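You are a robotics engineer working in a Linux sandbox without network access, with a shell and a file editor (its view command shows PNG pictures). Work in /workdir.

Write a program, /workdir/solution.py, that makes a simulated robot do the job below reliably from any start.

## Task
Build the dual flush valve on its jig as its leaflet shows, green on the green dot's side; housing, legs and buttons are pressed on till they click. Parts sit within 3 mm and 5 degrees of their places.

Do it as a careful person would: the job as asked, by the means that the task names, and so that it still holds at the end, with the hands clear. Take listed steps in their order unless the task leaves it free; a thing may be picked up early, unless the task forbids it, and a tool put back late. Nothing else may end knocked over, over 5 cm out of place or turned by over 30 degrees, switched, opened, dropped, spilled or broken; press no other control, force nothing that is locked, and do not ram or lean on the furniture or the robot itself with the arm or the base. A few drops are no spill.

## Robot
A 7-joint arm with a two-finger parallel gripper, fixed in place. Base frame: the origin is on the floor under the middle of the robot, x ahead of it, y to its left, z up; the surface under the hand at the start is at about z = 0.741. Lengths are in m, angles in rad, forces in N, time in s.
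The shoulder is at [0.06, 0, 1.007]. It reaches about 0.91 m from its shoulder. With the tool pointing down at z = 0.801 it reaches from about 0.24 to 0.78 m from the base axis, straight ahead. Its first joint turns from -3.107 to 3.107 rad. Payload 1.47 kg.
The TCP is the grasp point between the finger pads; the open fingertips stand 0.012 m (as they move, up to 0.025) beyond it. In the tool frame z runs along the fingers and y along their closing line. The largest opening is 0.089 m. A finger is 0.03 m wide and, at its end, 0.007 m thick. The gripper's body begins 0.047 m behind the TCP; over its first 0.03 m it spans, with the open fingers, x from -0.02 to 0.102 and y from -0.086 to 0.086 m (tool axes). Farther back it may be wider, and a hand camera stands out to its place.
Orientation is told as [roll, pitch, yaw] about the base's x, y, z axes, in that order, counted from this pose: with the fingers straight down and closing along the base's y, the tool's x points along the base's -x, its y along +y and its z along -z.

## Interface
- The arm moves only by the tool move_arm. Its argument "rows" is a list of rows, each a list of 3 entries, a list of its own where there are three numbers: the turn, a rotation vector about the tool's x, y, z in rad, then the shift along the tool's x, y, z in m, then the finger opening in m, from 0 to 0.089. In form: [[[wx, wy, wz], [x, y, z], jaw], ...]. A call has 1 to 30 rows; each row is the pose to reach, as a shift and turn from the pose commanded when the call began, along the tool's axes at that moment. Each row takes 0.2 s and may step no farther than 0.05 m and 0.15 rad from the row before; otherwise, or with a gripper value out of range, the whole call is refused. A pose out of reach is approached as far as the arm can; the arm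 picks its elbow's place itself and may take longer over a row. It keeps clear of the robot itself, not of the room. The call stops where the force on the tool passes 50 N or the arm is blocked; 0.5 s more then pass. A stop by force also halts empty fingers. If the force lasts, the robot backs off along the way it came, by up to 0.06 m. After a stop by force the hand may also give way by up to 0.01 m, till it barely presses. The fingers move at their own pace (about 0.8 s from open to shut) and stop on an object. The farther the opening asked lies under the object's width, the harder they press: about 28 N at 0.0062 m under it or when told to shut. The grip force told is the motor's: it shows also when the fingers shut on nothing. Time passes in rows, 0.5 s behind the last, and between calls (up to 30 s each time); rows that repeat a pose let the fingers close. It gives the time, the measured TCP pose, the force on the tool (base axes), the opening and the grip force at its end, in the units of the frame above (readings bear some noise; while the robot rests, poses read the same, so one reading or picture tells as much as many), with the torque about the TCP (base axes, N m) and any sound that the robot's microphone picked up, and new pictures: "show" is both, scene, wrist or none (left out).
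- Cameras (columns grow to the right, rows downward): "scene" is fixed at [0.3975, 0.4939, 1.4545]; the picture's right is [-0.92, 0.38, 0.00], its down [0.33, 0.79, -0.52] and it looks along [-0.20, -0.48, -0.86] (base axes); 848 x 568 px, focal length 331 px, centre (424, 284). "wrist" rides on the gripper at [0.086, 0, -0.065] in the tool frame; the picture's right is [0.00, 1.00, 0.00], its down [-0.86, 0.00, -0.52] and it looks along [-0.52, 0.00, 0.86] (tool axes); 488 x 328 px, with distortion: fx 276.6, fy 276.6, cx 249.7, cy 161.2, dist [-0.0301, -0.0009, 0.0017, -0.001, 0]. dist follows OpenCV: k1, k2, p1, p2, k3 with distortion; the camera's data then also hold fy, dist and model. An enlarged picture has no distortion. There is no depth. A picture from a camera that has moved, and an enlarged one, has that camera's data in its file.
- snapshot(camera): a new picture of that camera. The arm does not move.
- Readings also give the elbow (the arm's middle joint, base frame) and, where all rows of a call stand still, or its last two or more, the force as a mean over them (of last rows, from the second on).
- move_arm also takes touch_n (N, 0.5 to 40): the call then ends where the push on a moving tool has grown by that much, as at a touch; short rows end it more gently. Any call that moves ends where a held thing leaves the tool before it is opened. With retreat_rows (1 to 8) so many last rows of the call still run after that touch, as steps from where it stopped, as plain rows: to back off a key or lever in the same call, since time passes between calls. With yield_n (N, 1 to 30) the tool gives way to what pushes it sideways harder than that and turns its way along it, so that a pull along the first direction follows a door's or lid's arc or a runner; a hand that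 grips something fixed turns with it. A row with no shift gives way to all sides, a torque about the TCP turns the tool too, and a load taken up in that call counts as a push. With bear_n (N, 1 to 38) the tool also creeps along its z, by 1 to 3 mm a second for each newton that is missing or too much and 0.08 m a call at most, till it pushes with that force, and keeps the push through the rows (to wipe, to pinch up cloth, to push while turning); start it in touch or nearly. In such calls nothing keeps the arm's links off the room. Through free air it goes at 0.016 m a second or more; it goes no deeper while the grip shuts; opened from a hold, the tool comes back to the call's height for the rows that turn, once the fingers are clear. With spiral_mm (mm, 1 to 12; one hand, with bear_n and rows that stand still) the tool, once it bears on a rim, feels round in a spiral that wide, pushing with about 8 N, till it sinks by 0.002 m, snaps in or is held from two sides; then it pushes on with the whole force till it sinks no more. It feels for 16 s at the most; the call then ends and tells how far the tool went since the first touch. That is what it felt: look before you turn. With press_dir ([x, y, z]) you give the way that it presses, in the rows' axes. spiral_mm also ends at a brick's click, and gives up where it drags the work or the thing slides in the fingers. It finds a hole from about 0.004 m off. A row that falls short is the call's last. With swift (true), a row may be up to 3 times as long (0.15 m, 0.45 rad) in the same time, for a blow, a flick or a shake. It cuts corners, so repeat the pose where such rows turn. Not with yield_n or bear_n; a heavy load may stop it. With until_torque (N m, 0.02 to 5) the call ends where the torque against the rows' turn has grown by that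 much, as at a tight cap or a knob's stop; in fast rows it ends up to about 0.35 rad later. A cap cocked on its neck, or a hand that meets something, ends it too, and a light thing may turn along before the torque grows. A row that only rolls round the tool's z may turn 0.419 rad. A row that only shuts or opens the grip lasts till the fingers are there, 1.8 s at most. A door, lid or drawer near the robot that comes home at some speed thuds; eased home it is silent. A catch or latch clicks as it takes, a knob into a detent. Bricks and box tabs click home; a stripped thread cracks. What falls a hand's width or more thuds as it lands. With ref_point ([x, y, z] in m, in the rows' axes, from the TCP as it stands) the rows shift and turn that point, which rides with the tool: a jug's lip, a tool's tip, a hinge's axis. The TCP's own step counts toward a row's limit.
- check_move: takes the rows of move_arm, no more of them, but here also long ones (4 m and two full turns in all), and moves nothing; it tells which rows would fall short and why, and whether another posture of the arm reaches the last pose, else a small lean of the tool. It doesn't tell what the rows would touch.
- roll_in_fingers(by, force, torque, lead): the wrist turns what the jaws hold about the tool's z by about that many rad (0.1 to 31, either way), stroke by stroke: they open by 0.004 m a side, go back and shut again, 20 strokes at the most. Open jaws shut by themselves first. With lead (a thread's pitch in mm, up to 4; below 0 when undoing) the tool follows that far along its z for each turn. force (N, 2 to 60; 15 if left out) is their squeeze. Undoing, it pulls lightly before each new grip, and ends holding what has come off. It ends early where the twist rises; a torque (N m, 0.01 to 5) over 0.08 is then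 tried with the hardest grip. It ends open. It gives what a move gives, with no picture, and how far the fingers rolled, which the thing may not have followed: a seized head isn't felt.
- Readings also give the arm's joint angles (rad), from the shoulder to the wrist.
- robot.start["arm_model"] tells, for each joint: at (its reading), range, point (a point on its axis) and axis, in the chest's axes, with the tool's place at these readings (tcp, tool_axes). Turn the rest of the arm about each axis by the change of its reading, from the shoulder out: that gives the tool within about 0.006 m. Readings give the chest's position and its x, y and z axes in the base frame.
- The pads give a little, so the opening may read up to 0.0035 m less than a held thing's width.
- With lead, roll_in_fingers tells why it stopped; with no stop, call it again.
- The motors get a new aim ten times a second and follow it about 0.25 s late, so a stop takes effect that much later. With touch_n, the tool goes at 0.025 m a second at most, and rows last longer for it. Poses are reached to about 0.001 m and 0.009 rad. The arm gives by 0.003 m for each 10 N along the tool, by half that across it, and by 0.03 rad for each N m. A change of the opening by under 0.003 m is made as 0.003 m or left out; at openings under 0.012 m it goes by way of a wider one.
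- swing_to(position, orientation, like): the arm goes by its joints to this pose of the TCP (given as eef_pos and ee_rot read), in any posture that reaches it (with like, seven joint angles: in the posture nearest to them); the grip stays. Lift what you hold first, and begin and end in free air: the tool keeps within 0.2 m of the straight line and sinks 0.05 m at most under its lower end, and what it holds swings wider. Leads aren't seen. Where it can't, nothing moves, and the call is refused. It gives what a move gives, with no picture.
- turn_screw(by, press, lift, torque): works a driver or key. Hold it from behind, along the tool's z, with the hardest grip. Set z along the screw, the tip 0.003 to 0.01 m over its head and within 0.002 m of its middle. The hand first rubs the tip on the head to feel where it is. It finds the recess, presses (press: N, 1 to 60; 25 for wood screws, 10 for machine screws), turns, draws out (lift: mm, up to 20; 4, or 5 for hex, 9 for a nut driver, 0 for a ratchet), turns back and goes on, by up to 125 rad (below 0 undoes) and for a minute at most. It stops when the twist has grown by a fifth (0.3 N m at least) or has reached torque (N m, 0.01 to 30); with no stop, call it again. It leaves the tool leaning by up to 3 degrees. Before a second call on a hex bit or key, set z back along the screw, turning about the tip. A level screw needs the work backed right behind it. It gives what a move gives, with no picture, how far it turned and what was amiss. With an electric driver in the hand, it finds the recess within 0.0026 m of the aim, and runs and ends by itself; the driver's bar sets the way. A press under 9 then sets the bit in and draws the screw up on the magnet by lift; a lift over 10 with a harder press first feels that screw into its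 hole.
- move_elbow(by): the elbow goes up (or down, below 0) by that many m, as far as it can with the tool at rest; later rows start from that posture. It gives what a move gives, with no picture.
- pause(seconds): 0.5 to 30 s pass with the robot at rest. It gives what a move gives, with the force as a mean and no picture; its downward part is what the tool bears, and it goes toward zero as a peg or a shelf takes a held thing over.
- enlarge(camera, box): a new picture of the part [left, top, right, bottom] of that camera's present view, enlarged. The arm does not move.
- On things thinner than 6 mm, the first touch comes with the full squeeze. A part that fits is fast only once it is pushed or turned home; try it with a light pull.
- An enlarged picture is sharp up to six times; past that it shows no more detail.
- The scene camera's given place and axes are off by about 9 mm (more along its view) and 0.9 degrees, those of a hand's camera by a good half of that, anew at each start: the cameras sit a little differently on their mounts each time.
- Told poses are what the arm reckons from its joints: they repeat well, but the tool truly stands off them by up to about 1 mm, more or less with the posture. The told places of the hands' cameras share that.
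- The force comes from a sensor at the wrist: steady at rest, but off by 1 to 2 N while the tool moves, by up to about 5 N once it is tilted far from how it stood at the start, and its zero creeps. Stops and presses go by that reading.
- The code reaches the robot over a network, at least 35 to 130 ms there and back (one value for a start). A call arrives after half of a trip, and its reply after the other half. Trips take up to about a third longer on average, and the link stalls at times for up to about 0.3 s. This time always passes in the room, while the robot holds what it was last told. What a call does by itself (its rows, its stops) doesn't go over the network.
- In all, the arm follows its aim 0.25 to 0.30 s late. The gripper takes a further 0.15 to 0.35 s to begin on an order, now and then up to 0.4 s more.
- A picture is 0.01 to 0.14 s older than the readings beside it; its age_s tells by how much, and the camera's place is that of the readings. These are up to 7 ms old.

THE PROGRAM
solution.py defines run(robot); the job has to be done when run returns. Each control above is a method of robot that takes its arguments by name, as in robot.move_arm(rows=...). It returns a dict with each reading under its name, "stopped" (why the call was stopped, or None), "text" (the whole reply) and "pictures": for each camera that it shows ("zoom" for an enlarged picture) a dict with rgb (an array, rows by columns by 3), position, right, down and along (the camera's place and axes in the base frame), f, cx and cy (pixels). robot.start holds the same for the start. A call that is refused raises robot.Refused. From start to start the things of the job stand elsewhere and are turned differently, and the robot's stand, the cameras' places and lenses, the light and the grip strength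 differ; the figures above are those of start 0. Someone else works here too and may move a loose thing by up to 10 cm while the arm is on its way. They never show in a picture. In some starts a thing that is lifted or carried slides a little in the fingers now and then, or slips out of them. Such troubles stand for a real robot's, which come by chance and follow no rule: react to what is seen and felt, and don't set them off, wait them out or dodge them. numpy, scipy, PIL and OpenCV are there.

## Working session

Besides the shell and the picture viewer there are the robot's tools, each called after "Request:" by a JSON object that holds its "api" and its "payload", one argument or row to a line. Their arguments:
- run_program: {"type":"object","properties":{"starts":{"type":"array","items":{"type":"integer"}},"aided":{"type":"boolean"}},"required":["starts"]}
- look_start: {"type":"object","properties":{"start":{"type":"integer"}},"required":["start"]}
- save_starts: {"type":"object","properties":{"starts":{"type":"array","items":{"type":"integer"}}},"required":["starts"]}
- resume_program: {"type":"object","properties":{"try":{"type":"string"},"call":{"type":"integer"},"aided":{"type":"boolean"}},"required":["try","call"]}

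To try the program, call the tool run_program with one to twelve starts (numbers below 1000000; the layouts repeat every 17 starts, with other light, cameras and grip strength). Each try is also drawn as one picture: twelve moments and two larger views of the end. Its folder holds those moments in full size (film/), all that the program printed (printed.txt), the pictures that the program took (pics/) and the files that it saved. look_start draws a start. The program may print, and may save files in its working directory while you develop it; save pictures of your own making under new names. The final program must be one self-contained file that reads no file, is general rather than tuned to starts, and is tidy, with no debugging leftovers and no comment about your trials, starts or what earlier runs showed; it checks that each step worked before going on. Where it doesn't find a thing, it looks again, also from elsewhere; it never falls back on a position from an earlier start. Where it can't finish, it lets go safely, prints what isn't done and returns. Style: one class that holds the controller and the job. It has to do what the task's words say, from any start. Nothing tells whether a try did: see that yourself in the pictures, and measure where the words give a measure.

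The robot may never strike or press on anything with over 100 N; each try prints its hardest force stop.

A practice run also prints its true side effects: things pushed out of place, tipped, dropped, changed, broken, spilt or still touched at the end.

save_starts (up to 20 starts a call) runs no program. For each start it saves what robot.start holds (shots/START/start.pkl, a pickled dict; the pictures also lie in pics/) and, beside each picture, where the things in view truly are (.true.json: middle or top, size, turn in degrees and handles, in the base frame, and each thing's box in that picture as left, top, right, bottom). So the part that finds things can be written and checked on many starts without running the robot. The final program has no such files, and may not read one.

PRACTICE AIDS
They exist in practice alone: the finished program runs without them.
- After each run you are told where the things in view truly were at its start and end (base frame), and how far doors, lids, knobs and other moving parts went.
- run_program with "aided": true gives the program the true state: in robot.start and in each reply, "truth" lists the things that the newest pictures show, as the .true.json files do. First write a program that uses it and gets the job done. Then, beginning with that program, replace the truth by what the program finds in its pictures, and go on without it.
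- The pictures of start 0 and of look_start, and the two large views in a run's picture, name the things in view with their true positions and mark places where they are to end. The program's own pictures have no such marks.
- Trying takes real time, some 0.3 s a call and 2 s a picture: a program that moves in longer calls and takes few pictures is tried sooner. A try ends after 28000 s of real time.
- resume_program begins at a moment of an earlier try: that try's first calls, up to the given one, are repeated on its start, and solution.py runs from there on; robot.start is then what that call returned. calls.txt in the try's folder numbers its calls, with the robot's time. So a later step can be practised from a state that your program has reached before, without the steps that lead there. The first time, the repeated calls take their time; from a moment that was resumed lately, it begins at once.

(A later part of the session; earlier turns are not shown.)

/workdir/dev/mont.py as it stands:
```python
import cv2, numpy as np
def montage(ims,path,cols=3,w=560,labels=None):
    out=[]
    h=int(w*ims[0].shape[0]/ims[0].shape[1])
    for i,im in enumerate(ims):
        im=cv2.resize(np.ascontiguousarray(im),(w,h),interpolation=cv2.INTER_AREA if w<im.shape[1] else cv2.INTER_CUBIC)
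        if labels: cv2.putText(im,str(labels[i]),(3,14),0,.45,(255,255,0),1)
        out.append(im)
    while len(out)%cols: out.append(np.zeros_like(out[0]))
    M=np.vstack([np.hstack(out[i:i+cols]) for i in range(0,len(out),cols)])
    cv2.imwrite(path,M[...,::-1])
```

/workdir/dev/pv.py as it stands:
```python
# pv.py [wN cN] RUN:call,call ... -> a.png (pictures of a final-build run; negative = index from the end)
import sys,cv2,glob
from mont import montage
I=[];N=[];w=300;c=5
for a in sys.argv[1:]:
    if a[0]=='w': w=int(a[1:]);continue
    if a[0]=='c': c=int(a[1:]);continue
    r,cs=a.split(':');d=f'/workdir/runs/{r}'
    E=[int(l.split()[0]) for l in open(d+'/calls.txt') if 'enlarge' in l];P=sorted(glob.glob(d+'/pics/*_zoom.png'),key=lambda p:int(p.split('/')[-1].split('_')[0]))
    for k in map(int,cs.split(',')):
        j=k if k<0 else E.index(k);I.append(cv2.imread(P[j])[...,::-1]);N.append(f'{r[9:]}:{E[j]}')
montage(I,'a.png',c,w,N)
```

Request:
{"api": "run_program", "payload": {
  "starts": [136,137,138,139,140]
}}

```text
start 136: the program ran to its end; ended at 699 s after 394 calls; force stops 0; side effects: none; picture: runs/025_start136/film.png
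truly, at the start (base frame, m): seal ring middle [0.032, 0.496, 0.74], turned -77.0 degrees; plunger tube middle [0.208, 0.304, 0.779], turned 24.0 degrees; yellow float middle [0.149, 0.533, 0.751], turned -125.0 degrees; ring weight middle [0.194, 0.383, 0.742], turned -28.0 degrees; black bridge middle [0.666, 0.421, 0.744], turned -21.0 degrees; green push rod middle [0.53, 0.338, 0.778], turned -47.0 degrees; blue push rod middle [0.561, 0.305, 0.778], turned -47.0 degrees; button bezel middle [0.417, 0.298, 0.743], turned 146.0 degrees; valve housing middle [0.24, 0.585, 0.769], turned -54.0 degrees; bridge leg middle [0.467, 0.406, 0.804], turned -47.0 degrees; bridge leg middle [0.499, 0.372, 0.804], turned -47.0 degrees; large flush button middle [0.515, 0.506, 0.748], turned 168.0 degrees; small flush button middle [0.285, 0.365, 0.748], turned 104.0 degrees; valve base middle [0.334, 0.458, 0.776], turned -41.0 degrees; leaflet middle [0.35, 0.707, 0.869], turned -41.0 degrees; drilled block middle [0.514, 0.355, 0.748], turned -47.0 degrees
truly, at the end (base frame, m): plunger tube middle [0.334, 0.458, 0.827], turned 6.0 degrees; black bridge middle [0.334, 0.458, 0.889], turned -42.0 degrees; button bezel middle [0.333, 0.459, 0.904], turned -41.0 degrees; valve housing middle [0.334, 0.458, 0.809], turned -71.0 degrees; bridge leg middle [0.301, 0.486, 0.839], turned -41.0 degrees; bridge leg middle [0.366, 0.43, 0.839], turned 139.0 degrees; large flush button middle [0.321, 0.47, 0.916], turned 15.0 degrees; small flush button middle [0.349, 0.447, 0.916], turned -138.0 degrees; valve base middle [0.334, 0.458, 0.776], turned -41.0 degrees; bench vice screw bar middle [0.601, 0.521, 0.902], turned to 0.0 degrees (shut 0.0, open 200.0); leaflet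 middle [0.35, 0.707, 0.869], turned -41.0 degrees; drilled block middle [0.514, 0.355, 0.748], turned -47.0 degrees; bench vice jaw middle [0.65, 0.578, 0.926], slid to 0.0 (shut 0.0, open 0.08)
truly, parts that move: bench vice screw bar turns from 0 (shut) to 200 (open) degrees: 0 at the start, 0 to 0 on the way, 0 at the end; bench vice jaw slides from 0 (shut) to 80 (open) mm: 0 at the start, 0 to 0 on the way, 0 at the end; brown spares box right front ear turns from 90 (shut) to 0 (open) degrees: -0 at the start, -0 to -0 on the way, -0 at the end; brown spares box right side turns from 90 (shut) to 0 (open) degrees: -0 at the start, -0 to -0 on the way, -0 at the end; brown spares box inner wall turns from 90 (shut) to 0 (open) degrees: 0 at the start, 0 to 0 on the way, 0 at the end
the ring weight slipped out of the fingers
the bezel is no longer where it was
the bezel or a button stood off its place
The valve is built.

start 137: the program ran to its end; ended at 606 s after 345 calls; force stops 0; side effects: none; picture: runs/025_start137/film.png
truly, at the start (base frame, m): seal ring middle [0.256, 0.439, 0.75], turned 172.0 degrees; plunger tube middle [0.098, 0.585, 0.789], turned 162.0 degrees; yellow float middle [0.216, 0.653, 0.761], turned 2.0 degrees; ring weight middle [0.396, 0.355, 0.752], turned -111.0 degrees; black bridge middle [0.488, 0.211, 0.754], turned 13.0 degrees; green push rod middle [0.607, 0.273, 0.787], turned -54.0 degrees; blue push rod middle [0.634, 0.235, 0.787], turned -54.0 degrees; button bezel middle [0.314, 0.311, 0.752], turned -13.0 degrees; valve housing middle [0.305, 0.568, 0.778], turned 33.0 degrees; bridge leg middle [0.554, 0.348, 0.814], turned -54.0 degrees; bridge leg middle [0.581, 0.31,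 0.814], turned -54.0 degrees; large flush button middle [0.785, 0.343, 0.758], turned 123.0 degrees; small flush button middle [0.59, 0.402, 0.758], turned -73.0 degrees; brown spares box right front ear middle [0.04, 0.673, 0.747], turned to -0.0 degrees (shut 90.0, open 0.0); brown spares box inner wall middle [-0.066, 0.705, 0.747], turned to 0.0 degrees (shut 90.0, open 0.0); brown spares box right side middle [0.103, 0.74, 0.747], turned to -0.0 degrees (shut 90.0, open 0.0)
truly, at the end (base frame, m): plunger tube middle [0.452, 0.468, 0.837], turned 123.0 degrees; black bridge middle [0.453, 0.468, 0.899], turned -43.0 degrees; button bezel middle [0.453, 0.469, 0.914], turned -43.0 degrees; valve housing middle [0.452, 0.468, 0.819], turned 9.0 degrees; bridge leg middle [0.42, 0.497, 0.849], turned -43.0 degrees; bridge leg middle [0.483, 0.438, 0.849], turned -43.0 degrees; large flush button middle [0.439, 0.481, 0.926], turned -156.0 degrees; small flush button middle [0.467, 0.456, 0.926], turned 113.0 degrees; valve base middle [0.452, 0.468, 0.786], turned -43.0 degrees; leaflet middle [0.451, 0.736, 0.879], turned -45.0 degrees; drilled block middle [0.594, 0.291, 0.757], turned -54.0 degrees
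truly, parts that move: brown spares box right front ear turns from 90 (shut) to 0 (open) degrees: -0 at the start, -0 to -0 on the way, -0 at the end; brown spares box inner wall turns from 90 (shut) to 0 (open) degrees: 0 at the start, 0 to 0 on the way, 0 at the end; brown spares box right side turns from 90 (shut) to 0 (open) degrees: -0 at the start, -0 to -0 on the way, -0 at the end; bench vice screw bar turns from 0 (shut) to 200 (open) degrees: 0 at the start, 0 to 0 on the way, 0 at the end; bench vice jaw slides from 0 (shut) to 80 (open) mm: 0 at the start, 0 to 0 on the way, 0 at the end; brown spares box wall top turns from 90 (shut) to 0 (open) degrees: -0 at the start, -0 to -0 on the way, -0 at the end; brown spares box front wall turns from 90 (shut) to 0 (open) degrees: -0 at the start, -0 to -0 on the way, -0 at the end
the float is no longer where it was
The valve is built.

start 138: the program ran to its end; ended at 965 s after 457 calls; force stops 0; side effects: none; picture: runs/025_start138/film.png
truly, at the start (base frame, m): seal ring middle [0.204, 0.457, 0.75], turned -168.0 degrees; plunger tube middle [0.341, 0.632, 0.789], turned -173.0 degrees; yellow float middle [0.292, 0.536, 0.761], turned 168.0 degrees; ring weight middle [0.398, 0.289, 0.752], turned 7.0 degrees; black bridge middle [0.683, 0.437, 0.754], turned 146.0 degrees; green push rod middle [0.634, 0.309, 0.787], turned -43.0 degrees; blue push rod middle [0.667, 0.278, 0.787], turned -43.0 degrees; button bezel middle [0.324, 0.397, 0.752], turned -29.0 degrees; valve housing middle [0.217, 0.682, 0.778], turned -28.0 degrees; bridge leg middle [0.567, 0.372, 0.814], turned -43.0 degrees; bridge leg middle [0.6, 0.341, 0.814], turned -43.0 degrees; large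 flush button middle [0.536, 0.219, 0.758], turned 53.0 degrees; small flush button middle [0.332, 0.314, 0.758], turned 109.0 degrees
truly, at the end (base frame, m): plunger tube middle [0.429, 0.488, 0.837], turned 176.0 degrees; black bridge middle [0.429, 0.488, 0.899], turned -41.0 degrees; blue push rod middle [0.443, 0.477, 0.888], turned 155.0 degrees; button bezel middle [0.429, 0.489, 0.914], turned -41.0 degrees; valve housing middle [0.429, 0.488, 0.819], turned -64.0 degrees; bridge leg middle [0.397, 0.516, 0.849], turned -25.0 degrees; bridge leg middle [0.461, 0.459, 0.849], turned -25.0 degrees; large flush button middle [0.416, 0.5, 0.926], turned 81.0 degrees; small flush button middle [0.085, 0.148, 0.056], turned -175.0 degrees; drilled block middle [0.617, 0.325, 0.757], turned -43.0 degrees; valve base middle [0.429, 0.488, 0.786], turned -41.0 degrees; bench vice screw bar middle [0.696, 0.55, 0.912], turned to 0.0 degrees (shut 0.0, open 200.0); valve insert middle [0.747, 0.126, 0.769], turned -41.0 degrees
truly, parts that move: bench vice screw bar turns from 0 (shut) to 200 (open) degrees: 0 at the start, 0 to 0 on the way, 0 at the end; bench vice jaw slides from 0 (shut) to 80 (open) mm: 0 at the start, 0 to 0 on the way, 0 at the end; brown spares box right front ear turns from 90 (shut) to 0 (open) degrees: -0 at the start, -0 to -0 on the way, -0 at the end; brown spares box right side turns from 90 (shut) to 0 (open) degrees: -0 at the start, -0 to -0 on the way, -0 at the end; brown spares box right back ear turns from 90 (shut) to 0 (open) degrees: 0 at the start, 0 to 0 on the way, 0 at the end; brown spares box right lid wing turns from 90 (shut) to 0 (open) degrees: 0 at the start, 0 to 0 on the way, 0 at the end
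the float slipped out of the fingers
the blue button slipped out of the fingers
the blue button is nowhere to be seen
the blue button is nowhere to be seen
Not done: blue button

start 139: the program ran to its end; ended at 1028 s after 574 calls; force stops 0; side effects: none; picture: runs/025_start139/film.png
truly, at the start (base frame, m): seal ring middle [0.247, 0.532, 0.742], turned -172.0 degrees; plunger tube middle [0.32, 0.587, 0.78], turned 121.0 degrees; yellow float middle [0.165, 0.481, 0.753], turned -19.0 degrees; ring weight middle [0.326, 0.351, 0.744], turned 152.0 degrees; black bridge middle [0.291, 0.264, 0.746], turned 147.0 degrees; green push rod middle [0.637, 0.367, 0.779], turned -44.0 degrees; blue push rod middle [0.67, 0.335, 0.779], turned -44.0 degrees; button bezel middle [0.49, 0.237, 0.744], turned -161.0 degrees; valve housing middle [0.138, 0.63, 0.77], turned -26.0 degrees; bridge leg middle [0.57, 0.43, 0.806], turned -44.0 degrees; bridge leg middle [0.603, 0.399, 0.806], turned -44.0 degrees; large flush button middle [0.381, 0.28, 0.75], turned -120.0 degrees; small flush button middle [0.493, 0.147, 0.75], turned 113.0 degrees; valve base middle [0.419, 0.423, 0.778], turned -49.0 degrees
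truly, at the end (base frame, m): black bridge middle [0.42, 0.423, 0.891], turned -49.0 degrees; button bezel middle [0.42, 0.424, 0.905], turned -49.0 degrees; valve housing middle [0.419, 0.423, 0.81], turned -72.0 degrees; bridge leg middle [0.391, 0.455, 0.841], turned -49.0 degrees; large flush button middle [0.408, 0.437, 0.918], turned 55.0 degrees; small flush button middle [0.432, 0.409, 0.918], turned -82.0 degrees; valve base middle [0.419, 0.423, 0.778], turned -49.0 degrees; bench vice screw bar middle [0.692, 0.448, 0.904], turned to 0.0 degrees (shut 0.0, open 200.0); leaflet middle [0.439, 0.68, 0.87], turned -47.0 degrees; drilled block middle [0.62, 0.383, 0.749], turned -44.0 degrees; bench vice jaw middle [0.749, 0.497, 0.928], slid to 0.0 (shut 0.0, open 0.08)
truly, parts that move: bench vice screw bar turns from 0 (shut) to 200 (open) degrees: 0 at the start, 0 to 0 on the way, 0 at the end; bench vice jaw slides from 0 (shut) to 80 (open) mm: 0 at the start, 0 to 0 on the way, 0 at the end; brown spares box right side turns from 90 (shut) to 0 (open) degrees: -0 at the start, -0 to -0 on the way, -0 at the end; brown spares box right back ear turns from 90 (shut) to 0 (open) degrees: 0 at the start, 0 to 0 on the way, 0 at the end; brown spares box right front ear turns from 90 (shut) to 0 (open) degrees: -0 at the start, -0 to -0 on the way, -0 at the end
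the blue rod slipped out of the fingers
the blue button did not click
the blue button did not click
the blue button did not click
The valve is built.

start 140: the program ran to its end; ended at 590 s after 329 calls; force stops 0; side effects: none; picture: runs/025_start140/film.png
truly, at the start (base frame, m): seal ring middle [0.136, 0.359, 0.74], turned 134.0 degrees; plunger tube middle [0.237, 0.467, 0.779], turned -84.0 degrees; yellow float middle [0.17, 0.602, 0.751], turned -60.0 degrees; ring weight middle [0.062, 0.571, 0.742], turned 141.0 degrees; black bridge middle [0.459, 0.186, 0.744], turned -163.0 degrees; green push rod middle [0.596, 0.286, 0.778], turned -39.0 degrees; blue push rod middle [0.632, 0.257, 0.778], turned -39.0 degrees; button bezel middle [0.283, 0.244, 0.743], turned -86.0 degrees; valve housing middle [0.099, 0.435, 0.769], turned 60.0 degrees; bridge leg middle [0.524, 0.344, 0.804], turned -39.0 degrees; bridge leg middle [0.56, 0.315, 0.804], turned -39.0 degrees; large flush button middle [0.474, 0.08, 0.749], turned 125.0 degrees; small flush button middle [0.593, 0.466, 0.749], turned 135.0 degrees; valve base middle [0.373, 0.385, 0.776], turned -43.0 degrees; drilled block middle [0.578, 0.3, 0.748], turned -39.0 degrees; bench vice screw bar middle [0.642, 0.441, 0.903], turned to 0.0 degrees (shut 0.0, open 200.0)
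truly, at the end (base frame, m): plunger tube middle [0.374, 0.385, 0.827], turned -102.0 degrees; black bridge middle [0.374, 0.385, 0.89], turned -43.0 degrees; button bezel middle [0.372, 0.386, 0.904], turned -43.0 degrees; valve housing middle [0.373, 0.385, 0.809], turned 16.0 degrees; bridge leg middle [0.342, 0.414, 0.84], turned -27.0 degrees; bridge leg middle [0.405, 0.356, 0.84], turned 152.0 degrees; large flush button middle [0.361, 0.397, 0.917], turned 156.0 degrees; small flush button middle [0.387, 0.373, 0.917], turned -148.0 degrees; valve base middle [0.373, 0.385, 0.776], turned -43.0 degrees; bench vice screw bar middle [0.642, 0.441, 0.903], turned to 0.0 degrees (shut 0.0, open 200.0); leaflet middle [0.364, 0.646, 0.869], turned -42.0 degrees; bench vice jaw middle [0.693, 0.496, 0.926], slid to 0.0 (shut 0.0, open 0.08); drilled block middle [0.578, 0.3, 0.748], turned -39.0 degrees
truly, parts that move: bench vice screw bar turns from 0 (shut) to 200 (open) degrees: 0 at the start, 0 to 0 on the way, 0 at the end; bench vice jaw slides from 0 (shut) to 80 (open) mm: 0 at the start, 0 to 0 on the way, 0 at the end; brown spares box right front ear turns from 90 (shut) to 0 (open) degrees: -0 at the start, -0 to -0 on the way, -0 at the end; brown spares box right side turns from 90 (shut) to 0 (open) degrees: -0 at the start, -0 to -0 on the way, -0 at the end; brown spares box right back ear turns from 90 (shut) to 0 (open) degrees: 0 at the start, 0 to 0 on the way, 0 at the end; brown spares box right lid wing turns from 90 (shut) to 0 (open) degrees: 0 at the start, 0 to 0 on the way, 0 at the end
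the bezel or a button stood off its place
The valve is built.
```

View /workdir/runs/025_start138/film.png

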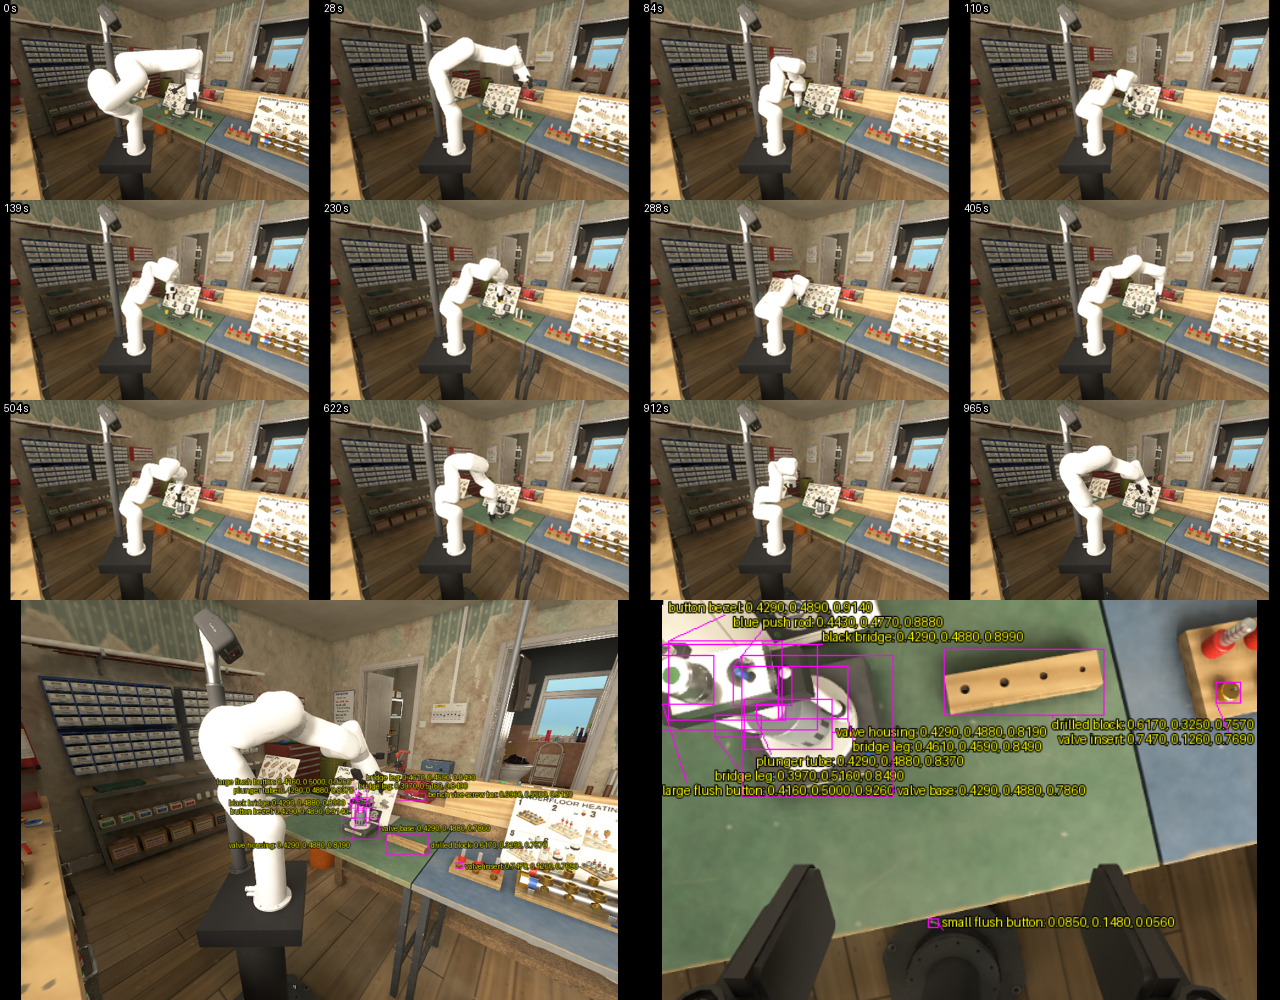

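```bash
cd /workdir/dev; python3 - <<'E'
import numpy as np
D={136:(-41,(334,458,776),(334,458,889),(333,459,904),(321,470,916),(349,447,916)),
137:(-43,(452,468,786),(453,468,899),(453,469,914),(439,481,926),(467,456,926)),
139:(-49,(419,423,778),(420,423,891),(420,424,905),(408,437,918),(432,409,918)),
140:(-43,(373,385,776),(374,385,890),(372,386,904),(361,397,917),(387,373,917))}
for s,(y,b,*P) in D.items():
    u=np.array([np.cos(np.radians(y)),np.sin(np.radians(y)),0])
    print(s,[round(float(np.linalg.norm(np.subtract(p,b)-x*u-(0,0,z))),1) for p,x,z in zip(P,(0,0,-18,18),(113,127.5,140,140))])
E
python3 pv.py w300 c4 025_start136:-3 025_start137:-3 025_start139:-3 025_start140:-3; sed -n 340,375p ../runs/025_start138/calls.txt | tr '\n' ';'
```

```text
136 [0.0, 1.5, 0.6, 1.6]
137 [1.0, 1.5, 0.7, 1.9]
139 [1.0, 1.5, 0.9, 1.3]
140 [1.4, 1.5, 1.6, 1.3]
340 627.5 s move_arm;341 631.3 s move_arm;342 633.1 s move_arm;343 638.2 s move_arm;344 639.8 s move_arm;345 642.3 s move_arm;346 642.4 s enlarge;347 642.4 s enlarge;348 642.5 s enlarge;349 642.5 s enlarge;350 646.3 s move_arm;351 646.4 s enlarge;352 646.4 s enlarge;353 646.5 s enlarge;354 646.5 s enlarge;355 649.2 s move_arm;356 649.2 s enlarge;357 649.3 s enlarge;358 649.3 s enlarge;359 649.4 s enlarge;360 652.5 s move_arm;361 652.6 s enlarge;362 652.6 s enlarge;363 652.7 s enlarge;364 652.7 s enlarge;365 669.5 s move_arm;366 669.5 s enlarge;367 672.2 s move_arm;368 672.2 s enlarge;369 675.0 s move_arm;370 675.0 s enlarge;371 683.2 s move_arm;372 683.2 s enlarge;373 683.3 s enlarge;374 683.3 s enlarge;375 683.4 s enlarge;
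```

View /workdir/dev/a.png

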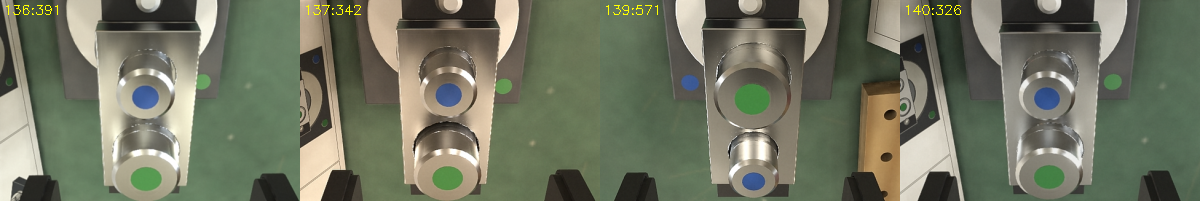

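View /workdir/runs/025_start139/film.png

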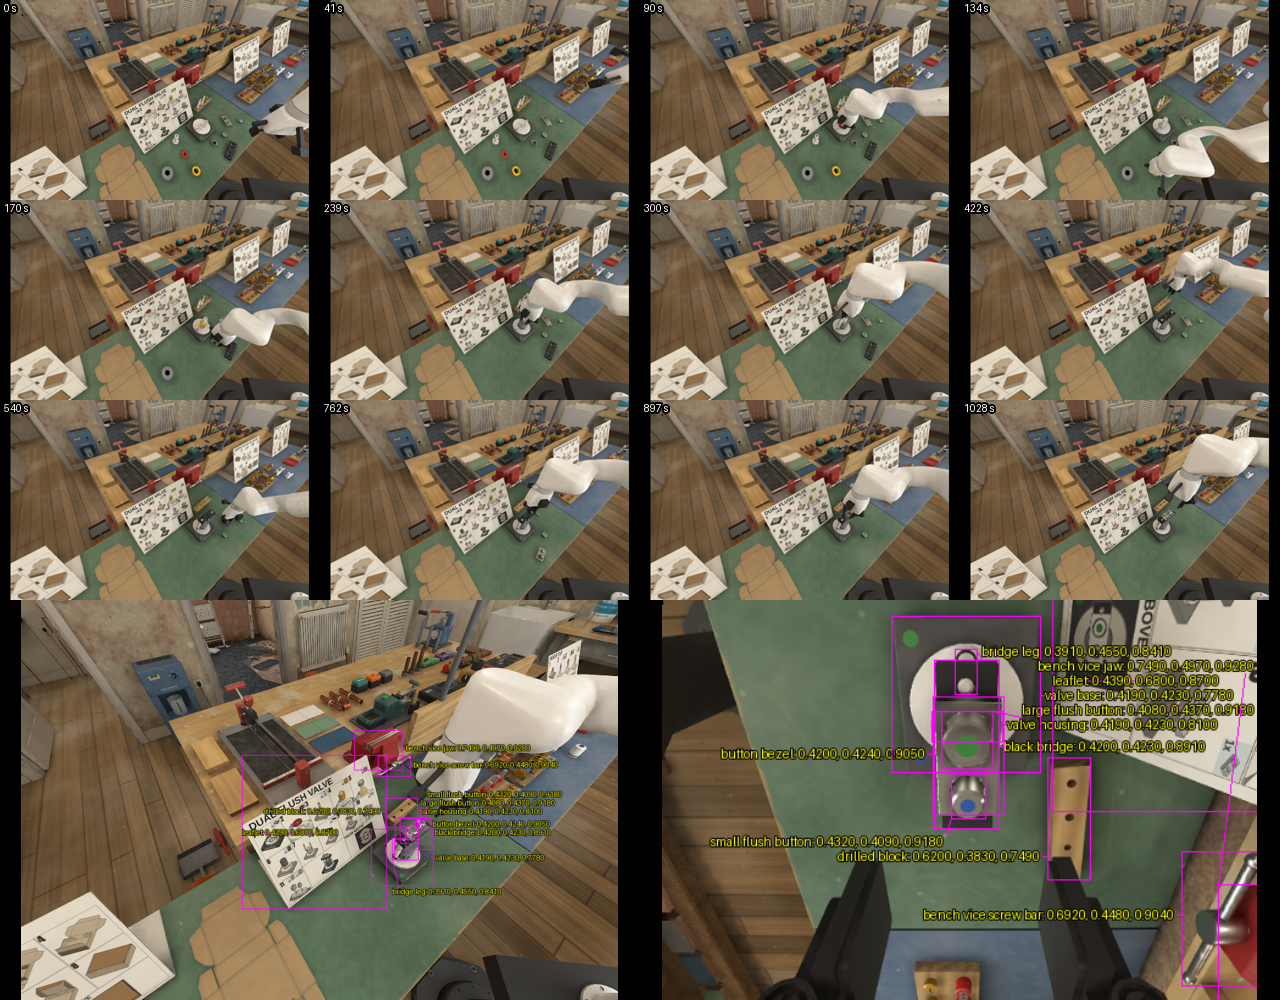

